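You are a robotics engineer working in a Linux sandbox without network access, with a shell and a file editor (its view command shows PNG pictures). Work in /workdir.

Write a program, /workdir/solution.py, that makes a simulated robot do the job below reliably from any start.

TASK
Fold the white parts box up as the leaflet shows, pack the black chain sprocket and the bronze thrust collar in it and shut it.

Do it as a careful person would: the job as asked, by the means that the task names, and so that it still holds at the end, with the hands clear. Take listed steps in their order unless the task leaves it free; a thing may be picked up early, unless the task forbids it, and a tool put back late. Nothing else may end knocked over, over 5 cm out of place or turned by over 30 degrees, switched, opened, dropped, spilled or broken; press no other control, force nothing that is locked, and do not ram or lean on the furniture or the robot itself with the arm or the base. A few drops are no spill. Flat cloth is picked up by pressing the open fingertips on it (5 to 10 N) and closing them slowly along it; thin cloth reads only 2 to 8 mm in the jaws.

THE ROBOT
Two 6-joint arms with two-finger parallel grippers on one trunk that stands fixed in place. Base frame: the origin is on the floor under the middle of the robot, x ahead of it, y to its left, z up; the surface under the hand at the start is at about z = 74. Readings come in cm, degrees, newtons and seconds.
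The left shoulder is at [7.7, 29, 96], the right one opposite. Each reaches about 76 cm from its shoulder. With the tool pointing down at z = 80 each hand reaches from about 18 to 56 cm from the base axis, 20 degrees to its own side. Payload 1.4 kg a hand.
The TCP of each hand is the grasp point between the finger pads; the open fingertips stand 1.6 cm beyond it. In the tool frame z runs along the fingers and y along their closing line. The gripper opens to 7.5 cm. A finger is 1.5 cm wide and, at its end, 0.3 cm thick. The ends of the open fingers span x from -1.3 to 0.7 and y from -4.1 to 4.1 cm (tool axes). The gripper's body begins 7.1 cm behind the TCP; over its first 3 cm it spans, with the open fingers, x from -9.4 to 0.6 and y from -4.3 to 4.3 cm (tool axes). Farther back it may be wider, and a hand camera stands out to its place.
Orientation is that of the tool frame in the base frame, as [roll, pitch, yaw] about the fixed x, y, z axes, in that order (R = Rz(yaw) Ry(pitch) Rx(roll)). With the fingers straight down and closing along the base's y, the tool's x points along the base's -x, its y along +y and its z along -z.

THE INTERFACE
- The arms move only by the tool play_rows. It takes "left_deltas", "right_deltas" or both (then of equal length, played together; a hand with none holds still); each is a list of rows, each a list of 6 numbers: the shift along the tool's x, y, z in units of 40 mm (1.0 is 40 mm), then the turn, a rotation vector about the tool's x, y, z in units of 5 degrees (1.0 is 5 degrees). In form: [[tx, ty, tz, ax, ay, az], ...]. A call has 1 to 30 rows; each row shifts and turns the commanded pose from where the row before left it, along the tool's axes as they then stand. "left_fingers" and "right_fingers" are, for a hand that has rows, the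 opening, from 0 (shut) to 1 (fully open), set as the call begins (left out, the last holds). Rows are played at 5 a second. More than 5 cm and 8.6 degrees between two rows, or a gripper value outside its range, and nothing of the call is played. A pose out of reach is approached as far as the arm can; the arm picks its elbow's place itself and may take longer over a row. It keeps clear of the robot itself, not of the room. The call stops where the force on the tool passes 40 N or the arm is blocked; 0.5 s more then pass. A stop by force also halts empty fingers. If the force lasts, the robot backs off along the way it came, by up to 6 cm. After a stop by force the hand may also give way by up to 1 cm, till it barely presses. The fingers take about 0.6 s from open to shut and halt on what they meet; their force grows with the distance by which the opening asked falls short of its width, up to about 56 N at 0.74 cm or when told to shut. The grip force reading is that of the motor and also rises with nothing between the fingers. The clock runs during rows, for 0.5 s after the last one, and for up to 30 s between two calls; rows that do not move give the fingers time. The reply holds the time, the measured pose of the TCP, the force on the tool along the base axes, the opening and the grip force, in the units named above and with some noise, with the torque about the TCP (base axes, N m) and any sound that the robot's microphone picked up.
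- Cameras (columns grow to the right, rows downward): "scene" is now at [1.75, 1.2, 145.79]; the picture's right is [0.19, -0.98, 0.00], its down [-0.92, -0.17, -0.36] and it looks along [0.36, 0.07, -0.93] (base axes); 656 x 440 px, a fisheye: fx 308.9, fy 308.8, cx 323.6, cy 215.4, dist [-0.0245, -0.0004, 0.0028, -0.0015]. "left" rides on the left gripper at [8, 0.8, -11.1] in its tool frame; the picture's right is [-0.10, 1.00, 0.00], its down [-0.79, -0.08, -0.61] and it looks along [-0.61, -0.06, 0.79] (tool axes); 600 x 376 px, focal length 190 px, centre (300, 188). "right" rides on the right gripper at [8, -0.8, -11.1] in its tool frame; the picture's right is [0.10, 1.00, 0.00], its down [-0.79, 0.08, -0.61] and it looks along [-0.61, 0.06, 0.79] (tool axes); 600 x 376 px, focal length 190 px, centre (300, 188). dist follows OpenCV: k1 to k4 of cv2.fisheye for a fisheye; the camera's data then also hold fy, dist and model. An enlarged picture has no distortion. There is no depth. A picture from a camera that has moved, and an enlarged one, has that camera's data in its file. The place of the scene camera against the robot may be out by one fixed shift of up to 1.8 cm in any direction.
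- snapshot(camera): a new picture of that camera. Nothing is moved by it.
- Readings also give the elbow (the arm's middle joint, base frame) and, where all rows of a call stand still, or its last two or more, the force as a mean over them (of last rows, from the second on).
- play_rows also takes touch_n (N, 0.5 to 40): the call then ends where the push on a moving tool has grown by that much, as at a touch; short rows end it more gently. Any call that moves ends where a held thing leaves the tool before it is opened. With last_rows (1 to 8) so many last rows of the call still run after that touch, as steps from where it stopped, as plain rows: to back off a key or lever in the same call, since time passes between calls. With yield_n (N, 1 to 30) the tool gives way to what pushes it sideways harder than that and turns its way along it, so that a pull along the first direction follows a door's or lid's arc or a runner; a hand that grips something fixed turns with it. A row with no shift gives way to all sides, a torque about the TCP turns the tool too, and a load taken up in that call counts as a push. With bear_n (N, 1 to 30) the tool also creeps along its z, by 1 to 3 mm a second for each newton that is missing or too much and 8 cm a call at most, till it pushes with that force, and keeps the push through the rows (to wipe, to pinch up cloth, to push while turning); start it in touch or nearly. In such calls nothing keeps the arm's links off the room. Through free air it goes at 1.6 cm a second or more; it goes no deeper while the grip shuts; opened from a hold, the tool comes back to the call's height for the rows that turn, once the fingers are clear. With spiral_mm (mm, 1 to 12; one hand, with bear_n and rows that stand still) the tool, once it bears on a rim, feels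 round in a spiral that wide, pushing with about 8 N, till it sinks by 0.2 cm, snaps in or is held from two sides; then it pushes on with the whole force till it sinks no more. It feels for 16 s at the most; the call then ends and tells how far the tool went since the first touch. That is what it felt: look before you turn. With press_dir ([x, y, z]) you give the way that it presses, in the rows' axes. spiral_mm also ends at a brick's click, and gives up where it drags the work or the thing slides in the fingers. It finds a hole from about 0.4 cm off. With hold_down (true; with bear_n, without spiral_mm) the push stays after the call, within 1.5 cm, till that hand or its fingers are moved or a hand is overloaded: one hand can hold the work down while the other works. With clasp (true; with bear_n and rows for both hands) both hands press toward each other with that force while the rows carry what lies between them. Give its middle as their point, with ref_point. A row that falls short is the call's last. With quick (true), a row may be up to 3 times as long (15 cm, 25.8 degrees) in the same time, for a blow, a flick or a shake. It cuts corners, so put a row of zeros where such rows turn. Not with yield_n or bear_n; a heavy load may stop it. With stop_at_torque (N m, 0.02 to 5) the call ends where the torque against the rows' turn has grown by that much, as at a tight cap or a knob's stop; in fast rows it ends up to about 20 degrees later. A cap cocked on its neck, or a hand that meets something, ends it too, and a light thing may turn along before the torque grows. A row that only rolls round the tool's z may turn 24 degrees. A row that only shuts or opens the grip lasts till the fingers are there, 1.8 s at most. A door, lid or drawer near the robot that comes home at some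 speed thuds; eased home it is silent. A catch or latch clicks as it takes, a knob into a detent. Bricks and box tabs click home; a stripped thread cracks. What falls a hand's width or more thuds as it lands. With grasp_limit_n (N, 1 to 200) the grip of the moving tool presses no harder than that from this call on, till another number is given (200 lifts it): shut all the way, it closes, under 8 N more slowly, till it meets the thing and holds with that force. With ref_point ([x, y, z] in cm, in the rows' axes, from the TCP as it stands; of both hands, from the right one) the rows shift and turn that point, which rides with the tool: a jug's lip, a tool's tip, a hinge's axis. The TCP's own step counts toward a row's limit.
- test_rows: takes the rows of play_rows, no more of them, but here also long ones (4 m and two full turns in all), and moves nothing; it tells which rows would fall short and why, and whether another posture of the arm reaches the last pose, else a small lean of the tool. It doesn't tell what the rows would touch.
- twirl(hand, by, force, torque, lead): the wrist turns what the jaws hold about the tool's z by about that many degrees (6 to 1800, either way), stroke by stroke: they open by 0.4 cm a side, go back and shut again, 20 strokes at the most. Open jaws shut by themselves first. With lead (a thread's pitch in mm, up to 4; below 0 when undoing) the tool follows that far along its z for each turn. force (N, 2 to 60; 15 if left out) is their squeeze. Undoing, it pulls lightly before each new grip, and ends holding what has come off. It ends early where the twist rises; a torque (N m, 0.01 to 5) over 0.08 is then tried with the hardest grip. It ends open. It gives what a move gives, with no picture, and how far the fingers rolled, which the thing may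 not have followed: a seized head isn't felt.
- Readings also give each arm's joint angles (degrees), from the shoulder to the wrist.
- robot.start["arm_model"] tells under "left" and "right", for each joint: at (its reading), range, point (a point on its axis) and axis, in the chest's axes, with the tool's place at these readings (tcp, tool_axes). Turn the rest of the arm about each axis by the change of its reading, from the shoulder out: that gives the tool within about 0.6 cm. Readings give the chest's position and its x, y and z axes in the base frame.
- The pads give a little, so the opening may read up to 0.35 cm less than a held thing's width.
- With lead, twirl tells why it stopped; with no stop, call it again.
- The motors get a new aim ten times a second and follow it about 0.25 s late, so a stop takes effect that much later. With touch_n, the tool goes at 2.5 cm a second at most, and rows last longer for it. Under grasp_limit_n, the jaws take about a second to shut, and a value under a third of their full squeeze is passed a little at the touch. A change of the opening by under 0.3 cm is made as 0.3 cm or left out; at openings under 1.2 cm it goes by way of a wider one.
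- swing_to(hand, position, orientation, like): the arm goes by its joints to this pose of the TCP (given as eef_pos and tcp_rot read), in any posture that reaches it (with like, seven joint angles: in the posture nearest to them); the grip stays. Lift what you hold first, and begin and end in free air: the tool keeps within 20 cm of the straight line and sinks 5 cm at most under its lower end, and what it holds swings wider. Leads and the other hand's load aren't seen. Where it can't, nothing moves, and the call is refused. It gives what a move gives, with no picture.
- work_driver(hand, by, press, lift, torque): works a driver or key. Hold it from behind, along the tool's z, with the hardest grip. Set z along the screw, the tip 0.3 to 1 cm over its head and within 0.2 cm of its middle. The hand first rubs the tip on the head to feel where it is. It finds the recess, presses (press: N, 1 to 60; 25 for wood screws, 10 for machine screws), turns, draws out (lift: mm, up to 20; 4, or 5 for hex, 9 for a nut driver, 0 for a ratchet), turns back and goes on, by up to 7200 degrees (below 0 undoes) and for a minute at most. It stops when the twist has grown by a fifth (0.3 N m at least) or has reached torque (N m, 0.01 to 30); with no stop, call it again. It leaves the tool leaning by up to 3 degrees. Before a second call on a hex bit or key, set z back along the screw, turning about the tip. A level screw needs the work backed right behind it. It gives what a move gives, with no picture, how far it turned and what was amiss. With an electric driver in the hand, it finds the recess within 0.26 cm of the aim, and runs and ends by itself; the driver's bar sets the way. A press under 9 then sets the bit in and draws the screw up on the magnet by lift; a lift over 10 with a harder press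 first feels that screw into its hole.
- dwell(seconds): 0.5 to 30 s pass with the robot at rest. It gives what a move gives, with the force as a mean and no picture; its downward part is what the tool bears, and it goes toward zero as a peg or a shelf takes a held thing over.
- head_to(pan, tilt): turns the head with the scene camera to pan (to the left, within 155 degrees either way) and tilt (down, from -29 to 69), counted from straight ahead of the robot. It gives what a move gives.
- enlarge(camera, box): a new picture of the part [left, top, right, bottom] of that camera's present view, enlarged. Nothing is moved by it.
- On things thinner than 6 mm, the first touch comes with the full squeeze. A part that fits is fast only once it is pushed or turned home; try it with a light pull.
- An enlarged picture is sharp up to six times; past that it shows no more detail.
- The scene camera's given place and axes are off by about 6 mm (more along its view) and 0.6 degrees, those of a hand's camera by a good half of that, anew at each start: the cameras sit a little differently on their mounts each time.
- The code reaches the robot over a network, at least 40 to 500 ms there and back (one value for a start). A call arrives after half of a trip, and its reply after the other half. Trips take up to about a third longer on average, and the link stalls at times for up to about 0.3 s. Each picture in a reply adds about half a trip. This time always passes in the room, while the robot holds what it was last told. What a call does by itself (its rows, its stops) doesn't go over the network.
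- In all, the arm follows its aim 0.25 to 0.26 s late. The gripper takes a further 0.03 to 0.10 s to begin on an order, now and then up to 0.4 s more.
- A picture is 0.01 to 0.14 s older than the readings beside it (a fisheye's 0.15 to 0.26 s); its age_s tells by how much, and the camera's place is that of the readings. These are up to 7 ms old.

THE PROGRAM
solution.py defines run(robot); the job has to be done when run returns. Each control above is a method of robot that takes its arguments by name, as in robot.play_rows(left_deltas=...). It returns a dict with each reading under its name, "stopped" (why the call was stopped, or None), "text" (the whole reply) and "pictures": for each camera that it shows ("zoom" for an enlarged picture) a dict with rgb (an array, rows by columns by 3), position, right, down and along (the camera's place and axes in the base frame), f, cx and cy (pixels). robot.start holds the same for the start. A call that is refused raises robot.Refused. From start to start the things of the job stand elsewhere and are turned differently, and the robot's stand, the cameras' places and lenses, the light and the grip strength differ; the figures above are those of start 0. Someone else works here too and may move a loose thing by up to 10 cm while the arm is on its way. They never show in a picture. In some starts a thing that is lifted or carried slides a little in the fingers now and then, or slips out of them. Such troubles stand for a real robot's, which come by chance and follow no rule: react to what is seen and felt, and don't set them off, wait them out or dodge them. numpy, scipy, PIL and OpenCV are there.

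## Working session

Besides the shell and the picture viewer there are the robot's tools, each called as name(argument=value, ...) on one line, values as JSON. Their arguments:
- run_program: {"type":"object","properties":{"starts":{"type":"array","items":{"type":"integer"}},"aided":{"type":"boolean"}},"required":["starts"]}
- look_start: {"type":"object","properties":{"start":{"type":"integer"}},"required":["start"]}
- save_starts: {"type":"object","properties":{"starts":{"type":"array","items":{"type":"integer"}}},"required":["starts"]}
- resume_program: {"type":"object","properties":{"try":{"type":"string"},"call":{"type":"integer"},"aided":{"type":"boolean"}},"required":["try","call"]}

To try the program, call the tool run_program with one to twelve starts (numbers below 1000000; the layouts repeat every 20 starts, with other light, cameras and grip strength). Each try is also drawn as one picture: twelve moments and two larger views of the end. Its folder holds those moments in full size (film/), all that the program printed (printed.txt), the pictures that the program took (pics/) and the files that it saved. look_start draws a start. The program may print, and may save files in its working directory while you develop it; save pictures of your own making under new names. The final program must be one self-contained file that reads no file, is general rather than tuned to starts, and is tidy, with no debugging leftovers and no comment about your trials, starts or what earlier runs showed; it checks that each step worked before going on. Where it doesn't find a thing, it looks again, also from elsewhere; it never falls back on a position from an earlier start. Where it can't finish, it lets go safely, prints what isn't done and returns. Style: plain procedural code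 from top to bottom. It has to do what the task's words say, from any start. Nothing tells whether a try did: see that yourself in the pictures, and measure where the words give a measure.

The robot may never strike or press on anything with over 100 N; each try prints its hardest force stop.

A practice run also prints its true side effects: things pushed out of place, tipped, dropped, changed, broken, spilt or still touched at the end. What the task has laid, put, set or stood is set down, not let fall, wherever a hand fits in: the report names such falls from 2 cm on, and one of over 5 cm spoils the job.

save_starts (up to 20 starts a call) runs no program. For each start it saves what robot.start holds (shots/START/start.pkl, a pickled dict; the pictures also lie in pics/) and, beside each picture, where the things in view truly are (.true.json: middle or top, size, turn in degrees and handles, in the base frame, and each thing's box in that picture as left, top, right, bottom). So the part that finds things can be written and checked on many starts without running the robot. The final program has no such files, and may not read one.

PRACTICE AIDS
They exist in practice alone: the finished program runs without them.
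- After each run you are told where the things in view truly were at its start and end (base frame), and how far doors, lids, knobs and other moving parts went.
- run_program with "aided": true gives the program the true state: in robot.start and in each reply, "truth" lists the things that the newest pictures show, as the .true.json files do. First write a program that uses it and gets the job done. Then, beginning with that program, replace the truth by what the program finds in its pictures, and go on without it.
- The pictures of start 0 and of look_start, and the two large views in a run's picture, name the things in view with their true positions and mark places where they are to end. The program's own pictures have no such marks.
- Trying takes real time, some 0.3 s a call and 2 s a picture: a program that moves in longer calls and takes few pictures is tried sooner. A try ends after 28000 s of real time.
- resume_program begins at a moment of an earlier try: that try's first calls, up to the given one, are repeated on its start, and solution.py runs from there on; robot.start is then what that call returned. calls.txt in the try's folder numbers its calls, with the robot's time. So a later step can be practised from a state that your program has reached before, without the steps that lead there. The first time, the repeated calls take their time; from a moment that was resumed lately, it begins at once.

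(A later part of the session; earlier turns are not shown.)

```bash
cd /workdir; cat src/g_fold.py src/h_two.py
```

```text
# ---------------------------------------------------------------- folding flaps that lie on the table

KEPT = 0.59  # the share of a bend that a crease keeps when it has been held for some seconds
HOLD_ROWS = 22
MOST_LEAN = 42


def arc(start, end, step=5.5):
    return np.linspace(start, end, int(abs(end - start) / step) + 2)


def expect(name, degrees):
    """Notes about where a crease should now rest, and that the box may have shifted."""
    S.x[SLOT[name]] = np.radians(degrees)
    loosen(POSE, [0.75, 0.75, 0.03])


def leaning(work, lean):
    """The tool with its fingers closing across the crease and its top leaning inwards."""
    return pointing(work.heading, lean, np.degrees(np.arctan2(-work.out[1], -work.out[0])))


def slope(work, degrees):
    return work.out * np.cos(np.radians(degrees)) + [0, 0, np.sin(np.radians(degrees))]


def pinned(work, inside, lean, opening, up=0):
    """The pose with the inner fingertip on the card, that far inside the crease."""
    point = work.origin - inside * work.out + [0, 0, 2 * HALF_CARD + up]
    return point + slope(work, lean) * opening / 2, leaning(work, lean)


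def farness(work):
    """1 for a flap that points away from the arm, -1 for one that points at it."""
    away = work.origin - to_box(work.arm.base, DOWN)[0]
    return work.out @ away / norm(away)


def ways_to_fold(name, low_only=False):
    """Each hand and heading that might work across this flap's crease."""
    _, at, out, outline = PANELS[name]
    ways, out = [], np.array([*out, 0.0])
    for arm in S.arms.values():
        for heading in (90, 270) if out[0] else (0, 180):
            along = [0, 22 * (name[0] == "wing"), 0] + 3.2 * (name == "flap") * pointing(heading)[:, 0]
            work = SimpleNamespace(arm=arm, name=name, heading=heading, out=out, origin=along + [*at, 0],
                                   length=((np.array(outline) - at) @ out[:2]).max())
            poses = [pinned(work, 1, -7, OPEN), pinned(work, 2, -3, OPEN, 10), pinned(work, 1, MOST_LEAN, 6.5)]
            if not low_only:
                poses += [pinned(work, 4.4, 32, 1.5), pinned(work, 1, MOST_LEAN, 1)]
            work.poses, work.ready = [(arm, poses, 6)], poses[1]
            ways.append(work)
    return ways


def pin(work, inside, lean, force):
    """Sets the open fingers across the flap and presses the inner one on the card."""
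    inside -= 0.1 + 0.25 * farness(work)
    move(work.arm, [pinned(work, inside, lean, OPEN, up) for up in (6, 1)], opening=OPEN)
    move(work.arm, [pinned(work, inside, lean, OPEN, -0.3)], speed=2, force=[0, 0, -4], rows=4)
    move(work.arm, [pinned(work, inside, lean, OPEN)], force=[0, 0, -force], rows=6)


def unpin(work, inside, lean):
    move(work.arm, [pinned(work, inside, max(lean - 6, -2), OPEN)], opening=OPEN, force=[0, 0, -4], rows=3)
    move(work.arm, [pinned(work, inside, 15, OPEN, 4)], force=[0, 0, 0])
    expect(work.name, 25)


def pick_up(work, tilt):
    """Spans a flat flap with the fingertips, one in its crease and one at its edge, and tips it up."""
    arm, span, far = work.arm, work.length - 0.6, farness(work)
    lean = np.interp(angle(work.name), [0, 15], [tilt - 4.6 + 0.7 * far, -1])  # load tips the tool towards the robot
    with suppress(Failed):
        pin(work, OPEN - 0.55 - work.length, lean, 23 + 3 * far)
        move(arm, [pinned(work, 0.55 + 0.15 * far, lean, span + 0.52)], rows=5, opening=span)
        for goal, turn_speed in ((4, 7), (MOST_LEAN, 20)):
            if arm.opening > span + 0.07:
                poses, lean = [pinned(work, 0.5, x, span + 0.42 - x / 60) for x in arc(lean, goal)[1:]], goal
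                move(arm, poses, turn_speed=turn_speed, force=[0, 0, goal / 10 - 21 - 3 * far])
        if lean == MOST_LEAN:
            move(arm, poses[-1:], force=[0, 0, -13], rows=HOLD_ROWS)
    unpin(work, 0.8, lean)


def prise(work, most):
    """Pins the blank with one fingertip and levers a low flap up with the other, at most to this angle."""
    arm, lean = work.arm, -1
    inside = 0.6 * (OPEN - work.length * np.cos(np.radians(angle(work.name))))
    narrowest = np.cos(np.radians([MOST_LEAN, most - MOST_LEAN])) @ [inside, work.length]
    with suppress(Failed):
        pin(work, inside, lean, 22)
        move(arm, [pinned(work, inside, lean, OPEN - 1)], rows=7, opening=narrowest, grasp_limit_n=10)
        press = 22 - np.clip(arm.felt[2] - 22, -3, 5)
        for goal, turn_speed in ((4, 7), (17, 30), (30, 30), (MOST_LEAN, 20)):
            inside = (work.origin - where(arm) + slope(work, lean) * arm.opening / 2) @ work.out
            poses, lean = [pinned(work, inside, x, arm.opening - x / 60) for x in arc(lean, goal)[1:]], goal
            move(arm, poses, turn_speed=turn_speed, force=[0, 0, goal / 5.5 - press])
        move(arm, poses[-1:], force=[0, 0, -13], rows=HOLD_ROWS)
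    unpin(work, inside, lean)


def press_over(work, top):
    """Pins the blank with one fingertip, closes the other over a standing flap and holds it bent."""
    arm = work.arm
    inside = min(OPEN - 1.2 - work.length * np.cos(np.radians(angle(work.name))), 4.5)
    pin(work, inside, 0, 16)
    for degrees, lean, rows in ((90, 15, 3), (122, 32, 3), (top, 32, 30), (122, 32, 3), (70, 10, 3)):
        a, b = np.radians([degrees, lean])
        gap = inside * np.cos(b) + work.length * np.cos(a - b)
        if degrees > 90 + lean:
            gap = (inside * np.sin(a) + HALF_CARD * (1 + np.cos(a))) / np.sin(a - b)
        move(arm, [pinned(work, inside, lean, gap)], opening=gap - 0.2, rows=rows, grasp_limit_n=30)
    move(arm, [pinned(work, inside, 10, gap, 0.5), pinned(work, inside, 0, gap, 6)], force=[0, 0, 0])
    expect(work.name, KEPT * top)


def fold_flap(ways, least, most=172):
    """Raises a flap off the table and overbends it, at most so far, until it stays at no less than this angle."""
    name, top = ways[0].name, None
    for tilt in (1.2, 3, 0, 4.5) * 4:
        work = arrive(ways)
        start = angle(name)
        if start > least:
            return
        S.doubt = {name: (0, 120)}
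        if start < 13:
            pick_up(work, tilt)
        elif start < 56:
            prise(work, min(most, 122))
        else:
            top = min(top + (least + 5 - start) / KEPT if top else (least + 5) / KEPT, most)
            press_over(work, top)
    raise Failed(f"the {name} won't stay up")


# ---------------------------------------------------------------- folding with one hand while the other holds the blank

def on_panel(name, point, angles):
    """A point of the flat blank and its panel's axes, in the box frame, with creases at these angles."""
    x = np.r_[0, 0, 0, S.x[3:]]
    for crease, degrees in angles.items():
        x[SLOT[crease]] = np.radians(degrees)
    turn, shift = (frames[NAMES.index(name)] for frames in panel_frames(x)[:2])
    return turn @ point + shift - [0, 0, TABLE], turn


def on_blank(v, lean):
    """Poses that press on the flat blank at v, leaning towards +v."""
    return [(np.array([0, v, 2 * HALF_CARD]) + 2 * pointing(x)[:, 0], pointing(x, lean, 90)) for x in (0, 180)]


def at_front(heading, v=-6.9, height=6.1, u=0):
    """The pose that presses on the rolled wall, with the backs of the fingers nearly level."""
    return np.array([u, v, height]), pointing(heading, 38, heading + 180)


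def over(pose):
    """The pose drawn back along the fingers until they clear the walls."""
    point, R = pose
    return point - R[:, 2] * (8 - point[2]) / -R[2, 2], R


def hold_blank(way):
    holder = other(way.arm)
    travel(holder, *over(way.hold), 0, alone=False)
    touch_down(holder, way.hold, 12)


def release_blank(way):
    move(other(way.arm), [(way.hold[0] + [0, 0, 0.5], way.hold[1])], force=[0, 0, 0], rows=2)
    move(other(way.arm), [over(way.hold)])
    park(other(way.arm))


SIDE_LEAST = 74
EAR_START = 32  # closing the open fingers at this angle takes a straight ear along
EAR_END = 147
EAR_LEAST = {-1: 78, 1: 81}  # front and back; a back ear that stands out farther jams the back wall


def on_ear(work, degrees, up=0):
    """The pose with the fingers astride the ear's top edge."""
    _, s, t = work.name
    point, turn = on_panel(work.name, [s * (11.3 + up), t * 11.1, 0], {work.name: degrees, ("side", s): 82 + up})
    x, z = np.array([0, work.facing, 0]), np.array([-s, 0, 0])
    return point, turn @ np.c_[x, np.cross(z, x), z]


def ways_to_turn(ear, holds):
    """Each way to turn an ear while the other hand takes one of these holds."""
    ways = []
    for arm, facing, hold in product(S.arms.values(), (-1, 1), holds):
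        way = SimpleNamespace(arm=arm, name=ear, facing=facing, hold=hold)
        held, free = [on_ear(way, x) for x in (EAR_START, 90, EAR_END)], [on_ear(way, x, 6) for x in (EAR_START, 90)]
        way.poses, way.ready = [(arm, held + free, 3.5), (other(arm), [hold] * 3 + [over(hold)] * 2, 0)], free[0]
        ways.append(way)
    return ways


def fold_ear(ways):
    """Turns an ear in by its top edge and overbends it until it stays nearly square to its wall."""
    name, rest = ways[0].name, KEPT * EAR_END
    for _ in range(4):
        way = arrive(ways)
        arm = way.arm
        if angle(name) > EAR_LEAST[name[2]]:
            return
        if angle(("side", name[1])) < 55:
            fold_flap(ways_to_fold(("side", name[1])), SIDE_LEAST)
            continue
        start = max(angle(name), EAR_START)
        S.doubt = {name: (0, 115)}
        hold_blank(way)
        move(arm, [on_ear(way, start, up) for up in (6, 3, 0)], opening=OPEN if start < 60 else 4)
        move(arm, [on_ear(way, start)], opening=0, rows=4, grasp_limit_n=20)
        move(arm, [on_ear(way, x) for x in arc(start, EAR_END, 7.5)], turn_speed=40, rows=(EAR_END - start) // 7.5 + 27)
        move(arm, [on_ear(way, x) for x in arc(EAR_END, rest, 7.5)], turn_speed=40)
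        move(arm, [on_ear(way, rest)], opening=3.5, rows=2)
        move(arm, [on_ear(way, rest, 6)])
        release_blank(way)
        expect(name, rest)
    raise Failed(f"the {name} won't stay in")


def mend_ears(_):
    """Turns the back ears in again where they have opened."""
    for ear in (("ear", s, 1) for s in (-1, 1)):
        if angle(ear) < EAR_LEAST[1]:
            fold_ear(ways_to_turn(ear, [at_front(x) for x in (70, 90, 110)]))


# The roll (the sum of the angles of the wall top's two creases), the tool's lean, its opening and its push.
ROLL_PATH = ((45, -40, 5, 0), (70, -40, 5.6, 1.5), (95, -35, 6, 3), (115, -28, 5.8, 4), (130, -20, 5.2, 5),
             (140, -14, 4.6, 5), (150, -8, 3.6, 5))
PLATE = np.array([-8, 0, -6])  # where the gripper's base meets a wall that stands between the fingers


def rocked(way, lean, roll):
    """The tool across the front wall, tipped along it so that its base comes to lie over the wall's top."""
    return leaning(way, lean) @ spin(1, np.radians(np.interp(roll, [45, 140], [0, 24])))


def behind(way, front, roll, lean=-40, opening=0):
    """The pose with the inner fingertip behind the inner wall, or under its end while that is low."""
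    lead = np.interp(roll, [0, 18, 45, 100], [0, 9, 9, 0])
    edge = on_panel("inner", [way.side * np.interp(front, [0, 70], [0, 5.6]), -19.2, -HALF_CARD],
                    {"front": front, "top": roll / 2 - lead, "inner": roll / 2 + lead})[0]
    downward = -slope(way, max(front + roll, 103 + lean))
    point = edge + downward * min(2, (edge[2] - 0.4) / max(-downward[2], 0.01))
    return point + slope(way, lean) * (opening / 2 + 0.25 * (front + roll < 140)), rocked(way, lean, roll)


def astride(way, up=0):
    """The pose with the fingers astride the rolled wall and the gripper's base on its top."""
    return np.array([5.6 * way.side, -7.33, 2.3 + up]), rocked(way, 0, 180)


def on_ears(height):
    """The pose with the backs of the fingers across both back ears."""
    return at_front(270, 5.6, height)


def ways_to_roll():
    ways = []
    for arm, side in product(S.arms.values(), (-1, 1)):
        way = SimpleNamespace(arm=arm, heading=90 - 90 * side, out=np.array([0, -1.0, 0]), side=side)
        way.ready = np.array([0, -15, 10]), leaning(way, -15)
        poses = [way.ready, behind(way, 0, 18), behind(way, 45, 30), astride(way), astride(way, 6.5)]
        poses += [behind(way, 90, *state[:3]) for state in ROLL_PATH[::2]]
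        way.poses = [(arm, poses, 3.5), (other(arm), [on_ears(9.5)] + [on_ears(5.4)] * (len(poses) - 1), 6)]
        ways.append(way)
    return ways


def hold_sides(holder):
    """Presses on both back ears and draws them together, which stands the side walls upright."""
    travel(holder, *on_ears(9.5), OPEN, alone=False)
    look(holder)
    touch_down(holder, on_ears(6.3), 6)
    for opening, height in ((6.7, 6), (5.9, 5.7), (5.2, 5.4)):
        move(holder, [on_ears(height)], opening=opening, force=[0, 0, -12], rows=4)


def raise_front(way):
    """Gets the inner fingertip behind the inner wall and lifts the front wall by it."""
    arm, front, roll = way.arm, angle("front"), angle("top") + angle("inner")
    opening = 6 * (front > 35)
    point, R = behind(way, front, roll, opening=opening)
    move(arm, [(point + [0, -4, 5], R)], opening=opening, rows=6)
    move(arm, [(point + [0, -2.5, 0.3], R), (point, R)], speed=6)
    states = [(x, roll + (x - front) / 5) for x in arc(front, 70, 12)]
    move(arm, [behind(way, *state, opening=opening) for state in states], speed=5)
    for wider in (2.5, 5) * (not opening):
        move(arm, [behind(way, *states[-1], opening=wider)], opening=wider)


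def snap_tabs(way):
    """Bears on the wall's top and pinches the wall again and again till the tabs drop in. Tells whether they did."""
    arm, (point, R) = way.arm, astride(way)
    top, S.heard = (point + R @ (PLATE - TIP), R), ""
    move(arm, [astride(way, 0.3)], opening=0, rows=8, force=[0, 0, -3], grasp_limit_n=15)
    for push, squeeze in ((15, 20), (22, 20), (22, 30), (26, 20), (26, 45)) + ((29, 30), (29, 45)) * 5:
        for opening in (0, 1.5):
            with suppress(Failed):
                move(arm, [top], PLATE, 1, rows=5, force=[0, 0, -push], opening=opening, grasp_limit_n=squeeze)
        if "click" in S.heard:
            break
    move(arm, [top], PLATE, rows=3, force=[0, 0, 0])
    return "click" in S.heard


def roll_over(way):
    """Raises the front wall and rolls the inner wall down over the ears until its tabs click."""
    arm, holder = way.arm, other(way.arm)
    path = [state for state in ROLL_PATH if state[0] > angle("top") + angle("inner")]
    hold_sides(holder)
    S.doubt = {"front": (0, 92), "inner": (0, 130)}
    raise_front(way)
    S.x[[SLOT["front"], SLOT["top"], SLOT["inner"]]] = np.radians([52, 35, 72])  # where they spring back to
    for roll, lean, opening, push in path:
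        move(arm, [behind(way, 90, roll, lean, opening)], speed=3, rows=3, force=[0, 0, -push], opening=opening)
    home = snap_tabs(way)
    move(arm, [astride(way)], opening=3, rows=3)
    for roll, lean, opening, _ in ROLL_PATH[:1:-1] * (not home):
        move(arm, [behind(way, 90, roll, lean, opening)], opening=opening)
    move(arm, [astride(way, 7)])
    move(holder, [on_ears(5.6)], force=[0, 0, 0], rows=2)
    move(holder, [on_ears(9.5)])
    park(holder)
    if not home:
        raise Failed("the tabs haven't clicked")


def roll_front(ways):
    """Makes the double front wall, unless it stands already: without its tabs it would lean far out."""
    way = arrive(ways)
    if angle("front") < 85:
        roll_over(way)
    for name in (("side", -1), ("side", 1), ("ear", -1, -1), ("ear", 1, -1)):
        S.x[SLOT[name]] = np.pi / 2
    S.x[[SLOT["top"], SLOT["inner"]]] = np.radians([84, 96])
    S.doubt = {("ear", s, 1): (60, 100) for s in (-1, 1)}
    expect("front", 90)
```

```bash
cd /workdir; cat src/k_pack.py src/l_lid.py src/m_steps.py src/n_main.py src/z_run.py
```

```text
# ---------------------------------------------------------------- handling the parts

HUB_GRIP = 0.5  # the fingertips' height for taking a part by its hub, just over its flange
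LEANS = list(product(sorted(range(-35, 56, 5), key=abs), (0, 20, -20, 45, -45, 70, -70)))  # how far and which way


def over_part(place, height, R):
    """Where the fingertips are at this height on their way to a part; leaning, they have to reach past its axis."""
    return np.r_[place + R[:2, 2] / R[2, 2] * (height - 2.5), TABLE + height]


def tools_at(arm, place):
    """The tool in each of its leans at a part's place, and how far it stays from the room (-9 where out of reach)."""
    back = np.degrees(np.arctan2(*(arm.base[:2] - place)[::-1]))
    turns = np.array([pointing(back + turn, lean, back + turn) for lean, turn in LEANS])
    q = aims_for(arm, np.array([[over_part(place, height, R) for R in turns] for height in (0.8, 8)]), turns)
    centres, radii = balls(arm, q, OPEN)
    sight = room_gap(forward(arm, q[1])[2] + turns @ [6.5, 0, 1]) + 1.2  # the camera has to see past the base plate
    gaps = np.minimum((room_gap(centres) - radii)[..., 2:].min((0, 2)), sight)
    return turns, np.where(slack(arm, q).min(0) > 6, gaps, -9)


def grips(arm, place, goals=None):
    """The first goal that a part can be carried to, and the least leaning tool for taking it and setting it there."""
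    starts, gaps = tools_at(arm, place)
    for goal in [place] if goals is None else goals:
        ends, end_gaps = tools_at(arm, goal)
        good = np.minimum(gaps, end_gaps) > np.clip(gaps.max() - 0.3, -0.5, 1.2)
        if good.any():
            return goal, starts[good.argmax()], ends[good.argmax()]
    raise Failed("a part is out of reach")


def steer(arm, point, R, **options):
    """Goes to a pose and makes up for most of what the arm misses it by. Gives the point aimed at."""
    move(arm, [(point, R)], **options)
    miss = where(arm) - point
    if norm(miss) > 0.3:
        point = point - 0.6 * miss
        move(arm, [(point, R)])
    return point


def take(arm, k, goals=None):
    """Looks at a part from near by, takes it by its hub and lifts it a little. Tells where and how to carry it."""
    start = grips(arm, S.parts[k], goals)[1]
    travel(arm, *to_box(over_part(S.parts[k], 8, start), start), OPEN)
    for height in (5.5, 2.5):
        places = find_discs(picture(arm.hand), *(S.parts[k][:, None] + np.arange(-9, 9, 0.2)))
        places = [place for place in places if norm(place - S.parts[k]) < 4]
        if not places:
            raise Failed("a part isn't where it was")
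        S.parts[k] = places[0]
        if height > 5:
            goal, start, end = grips(arm, places[0], goals)
        move(arm, [to_box(over_part(places[0], height, start), start)], speed=6)
    point, turn = to_box(over_part(places[0], 0.95, start), start)
    point = steer(arm, point - [0, 0, 0.5 * norm(turn[:2, 2]) / -turn[2, 2]], turn, speed=4)
    for up in (0, 0.5, 1):
        move(arm, [(point + [0, 0, up], turn)], opening=0, rows=4, grasp_limit_n=15)
        on_hub = arm.opening < 3.5
        move(arm, [(point + [0, 0, up + 0.5 * (not on_hub)], turn)], opening=max(arm.opening + 0.7, 3.6), rows=3)
        if on_hub:
            break
    move(arm, [(point + [0, 0, up - 0.5], turn)], speed=2, force=[0, 0, -3], rows=3)
    for squeeze in (15, 50):
        move(arm, [(point + [0, 0, up - 0.5], turn)], opening=0, rows=3, grasp_limit_n=squeeze)
    arm.loaded = True
    convey(arm, [(point + [0, 0, 1.2], turn)], speed=4, force=[0, 0, 0])
    return goal, start, end


def convey(arm, poses, **options):
    """Moves the part in the fingers. It may shift in them, but not leave them."""
    for pose in poses:
        try:
            move(arm, [pose], **options)
        except Failed as trouble:
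            if "left the tool" not in str(trouble) or arm.opening < 2:
                raise
            move(arm, [pose], **options)
        if arm.opening < 2:
            raise Failed("the part isn't in the fingers")


def set_down(arm, point, R):
    """Lowers the part in the fingers until it bears on what lies at this point, and lets go."""
    convey(arm, [(point + [0, 0, 2.2], R)], speed=6)
    point = steer(arm, point + [0, 0, 1.8], R)
    for _ in range(5):
        if arm.felt[2] > 5:
            break
        point = point - [0, 0, 0.45]
        convey(arm, [(point, R)], speed=1.5, rows=3)
    move(arm, [(point, R)], opening=arm.opening + 1.2, rows=3)
    arm.loaded = False
    move(arm, [(point + 8.5 * R[:, 2] / R[2, 2], R)])


def put_aside():
    """Moves the parts to the right, off the blank's way and within easy reach."""
    arm, rim = S.arms["right"], blank_rims(S.x[None, POSE])[0, :, :2]
    xs, ys = np.arange(S.table_edge + 6, 52), np.arange(max(S.table_end + 6, -33), -10)
    spots = np.stack(np.meshgrid(xs, ys), -1).reshape(-1, 2)
    spots = spots[(abs(norm(spots - arm.base[:2]) - 34) < 11) & (room_gap(np.insert(spots, 2, TABLE, 1)) > 9)
                  & (norm(spots[:, None] - rim).min(1) > 6)]
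    for k in np.argsort([place[1] for place in S.parts]):
        place, free = S.parts[k], spots[norm(spots - S.parts[k - 1]) > 9]
        worth = norm(free - [33, 10]) - 0.15 * norm(free - place)
        upright = grips(arm, place)[1][2, 2] < -0.999
        if len(free) and not (upright and norm(place - [33, 10]) > worth.max() - 3):
            spot, start, end = take(arm, k, free[np.argsort(-worth)[::4]])
            convey(arm, [to_box(np.r_[S.parts[k], TABLE + 2.7], start), to_box(np.r_[spot, TABLE + 2.7], end)], speed=12)
            set_down(arm, *to_box(np.r_[spot, TABLE], end))
            S.parts[k] = spot


def ways_to_pack():
    """The two parts side by side on the floor, set in with the fingers closing across the box."""
    ways = []
    for R in map(pointing, (90, 270)):
        spots = [np.array([u, 0, 2 * HALF_CARD]) + ahead * R[:, 0] for u, ahead in ((-2.9, 0.3), (2.9, 2.4))]
        poses = [(spot + [0, 0, up], R) for spot in spots for up in (HUB_GRIP, 9)]
        ways.append(SimpleNamespace(arm=S.arms["right"], spots=spots, R=R, ready=(np.array([0, 0, 10]), R),
                                    poses=[(S.arms["right"], poses, 4.5)]))
    return ways


def parts_inside(arm):
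    """Where, in the box frame, this hand's camera sees parts on the box's floor."""
    places = find_discs(picture(arm.hand), *(S.x[:2, None] + np.arange(-10, 10, 0.2)), 0.45)
    places = [to_box(np.r_[place, TABLE], DOWN)[0] for place in places]
    return [place for place in places if abs(place).max() < 6]


def pack(ways):
    """Sets the parts into the box, one by one, until both are seen in it."""
    for _ in range(4):
        way = arrive(ways)
        arm, inside = way.arm, parts_inside(way.arm)
        if len(inside) >= 2:
            S.parts = []
            return
        if len(S.parts) != 2 - len(inside):
            find_parts(2 - len(inside))
        if not S.parts:
            raise Failed("a part isn't found")
        spot = max(way.spots, key=lambda spot: sum(norm(spot - place) for place in inside))
        if grips(arm, S.parts[0])[1][2, 2] > -0.96:  # taken with a lean, it would stand on its rim in the box
            put_aside()
        R = take(arm, 0)[1]
        convey(arm, [to_box(np.r_[S.parts[0], TABLE + 7.8], R), (spot + [0, 0, 7.5], way.R)], speed=14, turn_speed=40)
        set_down(arm, spot, way.R)
        del S.parts[0]
    raise Failed("the parts aren't seen in the box")


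# ---------------------------------------------------------------- shutting the lid

LIFTED = (54, 2, 70)  # the angles of the back wall, the lid and its flap as the lid is held up
PUSH_AT = 6.2  # how far from its hinge the lid is pushed
HOVER = 150  # the lid's slope as its flap is pushed in
WATCH = (-12.5, 10.5)  # from where the other hand watches the lid
# The angles of the back wall and the lid, the tool's lean and its opening.
LID_PATH = ((40, 10, -55, 0), (60, 26, -52, 3.7), (75, 37, -46, OPEN), (92, 47, -42, OPEN), (92, 57, -43, OPEN))


def lid_slope():
    """The lid's angle to the table: 0 where it lies open, 180 where it is shut."""
    return angle("back") + angle("lid")


def lid_end():
    return on_panel("lid", [0, 27.49, 0], {})[0]


def tilted(way, point, lean):
    """A pose of the hand at the lid, which also leans towards the robot to spare its wrist."""
    return point + 1.2 * pointing(way.heading)[:, 0], leaning(way, lean) @ spin(1, -0.2 - 0.007 * abs(lean))


def by_flap(way, back, lid, flap, radius=2.6):
    """The pose with the fingers along the lid's flap."""
    point = on_panel("flap", [0, 27.49 + radius, 0], {"back": back, "lid": lid, "flap": flap})[0]
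    return tilted(way, point, back + lid + flap - 90)


def under_lid(way, end, depth):
    """The pose with the shut fingers that far in under the lid's end."""
    lean = LID_PATH[0][2]
    point, inward = end + 1.8 * slope(way, lean), slope(way, lean - 90)
    return tilted(way, point + inward * min(depth, (point[2] - 1.1) / -inward[2]), lean)


def on_lid(way, back, lid, lean, opening=OPEN):
    """The pose with the inner fingertip on the lid's outer face."""
    point = on_panel("lid", [0, 13.14 + PUSH_AT, -HALF_CARD - 0.15], {"back": back, "lid": lid})[0]
    return tilted(way, point + slope(way, lean) * opening / 2, lean)


def ways_to_shut():
    ways = []
    for arm, heading, turn in product(S.arms.values(), (0, 180), (0, 20)):
        way = SimpleNamespace(arm=arm, name="lid", heading=heading, out=np.array([0, 1.0, 0]))
        way.front = partial(at_front, 90 - turn * np.cos(np.radians(heading)), u=1.2 * np.cos(np.radians(heading)))
        way.ready = tilted(way, [0, 25, 18], 0)
        poses = [way.ready, by_flap(way, 0, 0, 56), by_flap(way, *LIFTED)]
        poses += [under_lid(way, np.array([0, 26, height]), depth) for height, depth in ((14, -2), (7, -2), (7, 6))]
        poses += [on_lid(way, *state) for state in LID_PATH[::2]] + [on_lid(way, 90, 78, -24), on_lid(way, 90, 90, -12)]
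        holder = [way.front(-8, 9)] + [way.front()] * 7 + [way.front(-5.6, 9.5), way.front(-6.4), way.front(*WATCH)]
        way.poses = [(arm, poses, 6), (other(arm), holder, 0)]
        ways.append(way)
    return ways


def lift_lid(way):
    """Lifts the lid by its flap until it stays well clear of the table."""
    arm = way.arm
    for _ in range(3):
        if lid_end()[2] > 4.2 or lid_slope() > 30:
            return
        start = np.array([angle(name) for name in ("back", "lid", "flap")])
        rest = np.array([24, 0, start[2]])
        S.doubt, S.safe_height = {"back": (0, 39), "lid": (0, 15)}, 16
        move(arm, [by_flap(way, *start, radius) for radius in (7, 2.6)], opening=4)
        move(arm, [by_flap(way, *start)], opening=0, rows=4, grasp_limit_n=30)
        move(arm, [by_flap(way, *x) for x in np.linspace(start, LIFTED, 8)], speed=10)
        move(arm, [by_flap(way, *LIFTED)], rows=HOLD_ROWS)
        move(arm, [by_flap(way, *x) for x in np.linspace(LIFTED, rest, 4)], speed=10)
        move(arm, [by_flap(way, *rest)], opening=4, rows=2)
        move(arm, [by_flap(way, *rest, 7), way.ready])
        expect("back", rest[0])
        look(arm)
    raise Failed("the lid won't stay up")


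def inner_tip(way):
    """The tip of the finger that is on the lid, in the tool frame."""
    return TIP - [0, np.sign(way.ready[1][1, 1]) * OPEN / 2, 0]


def turn_lid(way, degrees, rows=6, **options):
    """Turns the hand on the lid about the lid's hinge, to this slope."""
    arm, tip, hinge = way.arm, inner_tip(way), on_panel("lid", [0, 13.14, 0], {})[0]
    point, R = to_box(*pose_at(arm, arm.aim, tip))
    turns = spin(0, np.radians(degrees - way.slope) * np.arange(1, rows + 1) / rows)
    play(arm, aims_for(arm, *to_room(hinge + turns @ (point - hinge), turns @ R), tip), at=tip, **options)
    way.slope, S.x[SLOT["lid"]] = degrees, np.radians(degrees - angle("back"))


def watch_lid(way, **ranges):
    """Looks at the lid with the other hand's camera, these creases being in doubt. Gives its slope."""
    loosen(POSE, [0.6, 0.6, 0.02])
    if not see(picture(other(way.arm).hand), ranges):
        raise Failed("the lid isn't seen")
    return lid_slope()


def at_flap(way, degrees):
    """The pose with the other hand's fingertips on the outer face of the flap at this angle."""
    point = on_panel("flap", [0, 27.49 + 3.5, -HALF_CARD], {"flap": degrees})[0]
    return way.front(point[1] - 0.43, point[2] - 0.34)


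def swing_lid(way):
    """Pushes the back wall up and the lid over. The outer finger comes to stand behind the wall, as a stop for the box."""
    arm, holder = way.arm, other(way.arm)
    if lid_slope() < 60:
        point, R = under_lid(way, lid_end(), -2)
        move(arm, [(np.r_[point[:2], 16], R), (point, R), under_lid(way, lid_end(), 6)], opening=0)
    S.doubt, S.safe_height = {"back": (18, 90), "lid": (0, 96)}, 20
    for state in LID_PATH:
        move(arm, [on_lid(way, *state)], speed=6, opening=state[3])
    way.slope = HOVER
    S.x[[SLOT["back"], SLOT["lid"], SLOT["ear", -1, 1], SLOT["ear", 1, 1]]] = np.radians([90, state[1], 90, 90])
    move(holder, [way.front(-7.1, 6.9)], force=[0, 0, 0], rows=2)
    move(holder, [way.front(-12, 8), way.front(*WATCH)])


def push_flap(way, depth):
    """Pushes the flap in over the front wall and holds it so while both hands go down with the lid, then lets go."""
    holder = other(way.arm)
    poses = [at_flap(way, x) for x in arc(min(angle("flap"), 65) - 28, 120 + 16 * depth, 10)]
    move(holder, [way.front(WATCH[0], poses[0][0][2]), poses[0]])
    move(holder, poses[1:], speed=3)
    descent = [to_room(*way.front(depth + np.interp(height, [6, 6.7, 9], [-5.9, -5.4, -5.2]), height))
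               for height in np.linspace(poses[-1][0][2], 6, 12)]
    rows = rows_for(holder, aims_for(holder, *map(np.array, zip(*descent))))
    turn_lid(way, 162, len(rows), force=[0, 0, -1], **{holder.hand + "_deltas": rows})
    turn_lid(way, 166, 4, force=[0, 0, -3])
    move(holder, [way.front(-8, 6.6), way.front(-12, 8), way.front(*WATCH)], speed=5)
    turn_lid(way, 169, 3)
    turn_lid(way, HOVER, 10, force=[0, 0, 0])
    S.x[SLOT["back"]] = np.radians(87)


def tuck_flap(way):
    """Works the flap in behind the front wall. Once it is there, the lid no longer rises with the hand."""
    depths = [0, 0.3, 0.6]
    for _ in range(12):
        seen = watch_lid(way, lid=(45, 93), flap=(45, 96))
        if seen > 161:
            return
        way.slope = seen
        if abs(seen - HOVER) > 3:
            turn_lid(way, HOVER)
        elif depths:
            push_flap(way, depths.pop(0))
        else:
            break
    raise Failed("the flap doesn't go in")


def press_home(way):
    """Presses the lid down flush with the walls or, if it won't stay so, as far as it goes."""
    arm, tip = way.arm, inner_tip(way)
    turn_lid(way, 181, 10)
    S.x[SLOT["flap"]] = np.pi / 2
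    point, R = to_box(*pose_at(arm, arm.aim, tip))
    for press in (2.5, 12):
        move(arm, [(point, R)], tip, speed=2, force=[0, 0, -press], rows=HOLD_ROWS + 6)
        move(arm, [(point + [0, 0.3, 2.2], R)], tip, speed=2, force=[0, 0, 0], rows=10)
        if watch_lid(way, lid=(69, 96)) > 176.5:
            break
    move(arm, [(point + [0, 2, 8], R)], tip, rows=12)
    if watch_lid(way, lid=(39, 96)) < 174:
        raise Failed("the lid doesn't stay shut")
    S.doubt, S.safe_height = {}, 11


def shut_lid(ways):
    """Shuts the box; the other hand holds it down at first and then tucks the flap in."""
    way = arrive(ways)
    if lid_slope() > 174:
        return
    holder = other(way.arm)
    travel(holder, *way.front(-8, 9), 0, alone=False)
    touch_down(holder, way.front(), 12)
    loosen(POSE, [0.3, 0.3, 0.02])
    look(way.arm)
    lift_lid(way)
    swing_lid(way)
    flap = S.x[SLOT["flap"]]
    try:
        tuck_flap(way)
        press_home(way)
    except Failed:
        S.x[SLOT["flap"]] = flap
        raise


# ---------------------------------------------------------------- the job

def list_steps():
    """Each step's name, its function, the ways to do it and the angles for its flap."""
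    far = 1 if np.cos(S.x[2]) > 0 else -1
    steps = [("creasing the inner wall", fold_flap, ways_to_fold("inner", low_only=True), 15)]
    steps += [("raising a side wall", fold_flap, ways_to_fold(("side", s)), SIDE_LEAST) for s in (far, -far)]
    steps += [("turning an ear in", fold_ear, ways_to_turn(("ear", s, t), on_blank(*hold)))
              for t, hold in ((-1, (20, 10)), (1, (-10.5, -30))) for s in (-far, far)]
    steps += [("rolling the front wall", roll_front, ways_to_roll())]
    steps += [("folding a wing", fold_flap, ways_to_fold(("wing", s)), 89) for s in (far, -far)]
    # The flap is left springy: by pressing on the front wall it keeps the lid shut.
    steps += [("folding the lid's flap", fold_flap, ways_to_fold("flap"), 50, 113)]
    steps += [("checking the back ears", mend_ears, [])]
    return steps + [("packing the parts", pack, ways_to_pack()), ("shutting the lid", shut_lid, ways_to_shut())]


def let_go():
    """Eases both hands off whatever they touch and parks them."""
    for arm in sorted(S.arms.values(), key=lambda arm: arm.force[2], reverse=True):
        if arm.loaded and arm.opening > 2:
            point, R = pose_at(arm, arm.aim)
            with suppress(Failed):
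                move(arm, [to_box(np.r_[point[:2], TABLE + HUB_GRIP], R)], touch_n=8)
        arm.loaded, (point, R) = False, pose_at(arm, arm.aim)
        if point[2] < TABLE + S.safe_height - 0.5:
            with suppress(Failed):
                move(arm, [to_box(point, R)], opening=arm.opening + 2.5, force=[0, 0, 0], rows=3)
                move(arm, [to_box(point - R[:, 2] * min(4, TABLE + S.safe_height - point[2]), R)])
            with suppress(Failed):
                rise(arm, S.safe_height + 1)
        with suppress(Failed):
            park(arm)
        swing(arm, parked(arm, 0))


def attempt(step, *arguments):
    """Does a step; where it goes wrong, lets go, finds everything anew and tries again."""
    for tries_left in reversed(range(6)):
        try:
            return step(*arguments)
        except Failed as trouble:
            if not tries_left:
                raise
            print(f"{trouble}; trying again")
            let_go()
            with suppress(Failed):
                find_box(12, 30)
            find_parts(len(S.parts))


def run(robot):
    to_do = ["folding the box", "packing the parts", "shutting the lid"]
    try:
        get_ready(robot)
        for arm in S.arms.values():
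            attempt(calibrate, arm)
        attempt(put_aside)
        steps = list_steps()
        for k, (_, step, *arguments) in enumerate(steps):
            to_do = [name for name, *_ in steps[k:]]
            S.next_steps = [ways for _, _, ways, *_ in steps[k + 1:] if ways]
            attempt(step, *arguments)
        print("The box is folded, packed and shut.")
    except (Failed, robot.Refused) as trouble:
        print(f"Stopped, because {trouble}. Not done: {', '.join(to_do)}.")
    with suppress(Failed, robot.Refused):
        let_go()
```

```bash
cd /workdir; cat b.sh; cat dev/dbg0.py | head -120; ls dev; ls runs/087_start43 | head -40; cat tr.sh
```

```text
#!/bin/bash
# dev build: all parts + debugging aids + stdin
cd /workdir; cat src/[a-y]_*.py dev/dbg0.py dev/dbg1.py - > solution.py
import pickle, time, json
np.set_printoptions(precision=2, suppress=True, linewidth=200)
def overlay(view,x,good=None,k=2):
    e=edges_in_view(view,x); im=cv2.resize(view.rgb[:,:,::-1],None,fx=k,fy=k,interpolation=cv2.INTER_CUBIC)
    for i in np.where(e.seen)[0]:
        cv2.circle(im,tuple(((e.pixels[i]+0.5)*k*4-2).round().astype(int).tolist()),5,(0,200,0) if good is None or good[i] else (0,0,255),-1,shift=2)
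    return im
col.py
dbg0.py
dbg1.py
k0.py
k1.py
v0.py
x0.py
calls.txt
ck_0.pkl
ck_1.pkl
ck_10.pkl
ck_11.pkl
ck_12.pkl
ck_2.pkl
ck_3.pkl
ck_4.pkl
ck_5.pkl
ck_6.pkl
ck_7.pkl
ck_8.pkl
ck_9.pkl
film
film.png
log.pkl
pics
printed.txt
scenes.pkl
solution.py
trace.txt
#!/bin/bash
# tr.sh RUN START FROM TO  : trace lines between call numbers
awk -v a=$3 -v b=$4 '{ if (match($0,/#[0-9]+/)) n=substr($0,RSTART+1,RLENGTH-1)+0; if (n>=a && n<=b) print }' runs/$(printf %03d $1)_start$2/trace.txt | sed 's/  */ /g; s/\[ /[/g; s/ \]/]/g; s/\. / /g; s/\.\]/]/g' | cut -c1-${5:-170}
```

```bash
cd /workdir; cat runs/087_start43/printed.txt | cut -c1-220 | tail -40; cat dev/dbg1.py
```

```text
the right hand stopped short: stopped in row 2 (right hand): the force on the tool passed its limit at 40 N (the readings are from after the stop); the commanded pose is now the measured one; trying again
a part is out of reach; trying again
a part is out of reach; trying again
a part is out of reach; trying again
a part is out of reach; trying again
a part is out of reach; trying again
FAILED a part is out of reach
1138 #623 end front=90 top=84 inner=96 flap=62 s-=89 w-=90 e-+=85 w+=96 e+-=90 e++=85 B[34.4, -1.0, 74.2],-11,0
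real 1184
import sys, base64, zlib
LOG=[]; CALLS=[0]
class Counting:
    def __init__(s,r): s.r=r; s.Refused=r.Refused; s.start=r.start
    def __getattr__(s,n):
        def f(**k):
            CALLS[0]+=1; r=getattr(s.r,n)(**k)
            if 'truth' in r: S.truth={t['name']:t for t in r['truth']}
            return r
        return f
_read=read
def read(reply):
    for l in reply['text'].split('\n'):
        if not l.startswith(('left_','right_','chest','head','time_s','left joints','right joints','stops so far')): trace('  >>',l[:200])
    S.time=reply['time_s']; S.grip={h:reply[h+'_gripper_force'] for h in HANDS}
    if 'out of reach' in reply['text']: trace('SHORT ROW')
    return _read(reply)
TN={'front':'front wall','top':'wall top','inner':'inner wall','back':'back wall','lid':'lid','flap':'lid flap'}
for s,a in ((-1,'left'),(1,'right')):
    TN['side',s]=a+' side'; TN['wing',s]=a+' lid wing'; TN['ear',s,-1]=a+' front ear'; TN['ear',s,1]=a+' back ear'
def short(n): return n if isinstance(n,str) else n[0][0]+''.join('-+'[k>0] for k in n[1:])
def true_x():
    x=S.x.copy(); T=getattr(S,'truth',{}); b=T.get('white parts box')
    for n,t in TN.items():
        if 'white parts box '+t in T: x[SLOT[n]]=np.radians(T['white parts box '+t]['now'])
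    if b: x[:3]=b['centre'][0],b['centre'][1],np.radians(b['yaw'])
    else:
        _,_,ax,pv=panel_frames(np.r_[0,0,0,x[3:]])
        for n in ('back','front','lid','inner','flap'):
            t=T.get('white parts box '+TN[n])
            if t:
                k=NAMES.index(n); x[2]=np.arctan2(t['axis'][1],t['axis'][0])-np.arctan2(ax[k][1],ax[k][0]); x[:2]=t['pivot'][:2]-(spin(2,x[2])@pv[k])[:2]; break
    if x[SLOT['front']]<0.8 and 'white parts box wall top' in T and 'white parts box inner wall' in T: x[SLOT['inner']]+=x[SLOT['top']]; x[SLOT['top']]=0
    x[2]=S.x[2]+(x[2]-S.x[2]+np.pi)%(2*np.pi)-np.pi
    return x
def state():
    T=getattr(S,'truth',{}); b=T.get('white parts box')
    return ' '.join(f"{short(n)}={T['white parts box '+t]['now']:.0f}" for n,t in TN.items() if 'white parts box '+t in T and abs(T['white parts box '+t]['now'])>1.5)+(f" B{b['centre']},{b['yaw']:.0f},{b['tilt']}" if b else '')
TRACE=open('trace.txt','w')
def trace(*a): print(*a,file=TRACE,flush=True)
def say(tag,out=False):
    trace('==',f'{S.time:.0f} #{CALLS[0]}',tag,state())
    if out: print(f'{S.time:.0f} #{CALLS[0]}',tag,state())
def savelog(): pickle.dump((S.arms,LOG,S.table_edge),open('log.pkl','wb'))
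def parts_state(arm):
    T=getattr(S,'truth',{}); return f"tip {pose_at(arm,arm.q)[0].round(1)} est {np.round(S.parts,1).tolist()} "+' '.join(f"{k[:3]}{T[k]['centre']}t{T[k].get('tilt')}" for k in ('black chain sprocket','bronze thrust collar') if k in T)
_play=play
def play(arm,aims,**k):
    try: r=None; _play(arm,aims,**k); r=True
    except Failed as e: r=False; err=e
    f=sys._getframe(1)
    while f.f_code.co_name in('move','glide','<listcomp>'): f=f.f_back
    at=k.get('at',TIP); aim=(pose_at(arm,arm.aim,at)[0]-[S.x[0],S.x[1],TABLE])@spin(2,S.x[2])
    trace(f'#{CALLS[0]} {f.f_code.co_name}:{f.f_lineno-f.f_code.co_firstlineno}',arm.hand[0],aim.round(1),'d',(where(arm,at)-aim).round(1),'F',(arm.felt@spin(2,S.x[2])).round(),f'op {arm.opening:.2f} g {S.grip[arm.hand]:.0f}','' if r else 'STOP',state() if f.f_code.co_name not in('take','convey','steer','set_down') else parts_state(arm))
    if not r: raise err
_see=see
def see(view,creases,roughly=False):
    x0,c0=S.x.copy(),S.cov.copy(); t=time.time(); ok=_see(view,creases,roughly); xt=true_x(); d=S.x-xt; LOG.append((view,x0.copy(),c0.copy(),creases,xt,roughly))
    wrong={short(n):round(float(np.degrees(d[SLOT[n]])),1) for n in NAMES[1:] if abs(d[SLOT[n]])>0.035}
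    msg=f"  look {len(LOG)-1} #{CALLS[0]} {view.name[0]} ok={ok} {S.good.sum() if ok else 0}/{S.share if ok else 0:.2f} dpose {d[:2].round(1)} {np.degrees(d[2]):.1f} {wrong} {time.time()-t:.1f}s "+state(); trace(msg)
    if AIDED and (not ok and S.cov[0,0]>2.2 or ok and  (norm(d[:2])>3 or abs(d[2])>0.08 or abs(np.delete(d,[SLOT['top'],SLOT['inner']])[3:15]).max()>0.15)):
        trace('VISION RESET'); S.x,S.cov=x0,c0; S.x[:17]=xt[:17]; S.x[:2]+=getattr(S,'off',0); S.x[PLAY]=0; forget(POSE,[.3,.3,.02]); forget(CREASES,.02); forget(PLAY,0.003)
        S.x,S.cov,_,S.good=fit(view,S.x,S.x,S.cov,(8,5,3,2)); S.share=0; return True
    if ok: S.off=d[:2]
    return ok
AIDED=True; RETRY=False; SCENE_TAGS=(); SCENES=[]
def keep_scene():
    v=overview(10,62); SCENES.append((v,S.x.copy(),S.cov.copy(),true_x(),list(S.parts),S.table_edge,S.table_end,S.leaflet)); pickle.dump((S.arms,SCENES),open('scenes.pkl','wb'))
_print=print
def print(*a,**k):
    _print(*a,**k)
    if 'file' not in k: _print('PRINT',f'#{CALLS[0]}',*a,file=TRACE,flush=True)
def wrap(name):
    f=globals()[name]
    def g(*a,**k):
        r=f(*a,**k); say(name+' '+' '.join(short(x.name) + ' '+x.arm.hand[0] if hasattr(x,'name') and hasattr(x,'arm') else str(np.round(x,1)) for x in a if hasattr(x,'name') or isinstance(x,(int,float,np.ndarray)))); return r
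    globals()[name]=g
for n in 'drag carry pick_up prise bend press_over fold_ear roll_front let_go pack lift_lid swing_lid tuck_flap press_home shut_lid'.split():
    if n in globals(): wrap(n)
def zoom(cen=(0,0,3),size=110):
    if not hasattr(S,'scene'): S.scene=make_view('scene',S.robot.snapshot(camera='scene')['pictures']['scene'])
    q=project(S.scene,S.scene.p,S.scene.R,to_room(cen,np.eye(3))[0])
    S.robot.enlarge(camera='scene',box=[int(q[0]-size/2),int(q[1]-size/2),int(q[0]+size/2),int(q[1]+size/2)])
def checkpoint(tag):
    keep={k:v for k,v in vars(S).items() if k not in('robot','scene','seen','way','heard','next_steps')}
    pickle.dump((keep,CALLS[0]),open(f'ck_{tag}.pkl','wb')); say('CHECKPOINT '+tag); savelog()
def restore(robot,blob):
    keep,CALLS[0]=pickle.loads(zlib.decompress(base64.b64decode(blob))); vars(S).update(keep); S.robot=Counting(robot); S.way=None; S.heard=''; S.next_steps=[]; read(robot.start)
    for a in S.arms.values(): a.loaded=False
    S.parts=[getattr(p,'place',p) for p in S.parts if not getattr(p,'packed',False)]
def begin(robot):
    global T0; T0=time.time()
    try:
        get_ready(Counting(robot))
        for arm in S.arms.values(): attempt(calibrate,arm)
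        P=[S.truth[k]['centre'][:2] for k in ('black chain sprocket','bronze thrust collar') if k in getattr(S,'truth',{})]
        trace('room',S.table_edge,S.table_end,S.leaflet.foot,S.leaflet.half_width,S.leaflet.axes[:,0],S.parts,P)
        for h in HANDS: trace("mount",S.x[MOUNT[h]][6:9],np.degrees(S.x[MOUNT[h]][9:]),np.degrees(S.x[MOUNT[h]][:6]))
        attempt(put_aside); trace('parts',S.parts); checkpoint('0')
    finally: savelog()
def resync(robot, blob, call):
    restore(robot, blob); CALLS[0] = call; S.next_steps=[]
    read(robot.start)
    for arm in S.arms.values():
        p, R = forward(arm, arm.q)[2:]
        swing(arm, inverse(arm, p + [0, 0, 1], R))
    S.robot.snapshot(camera='scene'); read(S.robot.dwell(seconds=0.5)); S.x[:17] = true_x()[:17]
def do_steps(first=0,last=99):
    steps=list_steps()
    try:
        for k,(_,do,ways,*goal) in enumerate(steps):
            if first<=k<last:
                S.next_steps=[step[2] for step in steps[k+1:] if step[2]]
                if RETRY: attempt(do,ways,*goal)
                else: do(ways,*goal)
                S.next_steps=[]
                if k+1 in SCENE_TAGS: keep_scene()
                checkpoint(str(k+1))
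    finally: savelog()

def finish(body):
    try: body()
    except Failed as e: print('FAILED',e)
    with suppress(Failed): let_go(); keep_scene()
    say('end',True); print('real',round(time.time()-T0))
T0=time.time()
```

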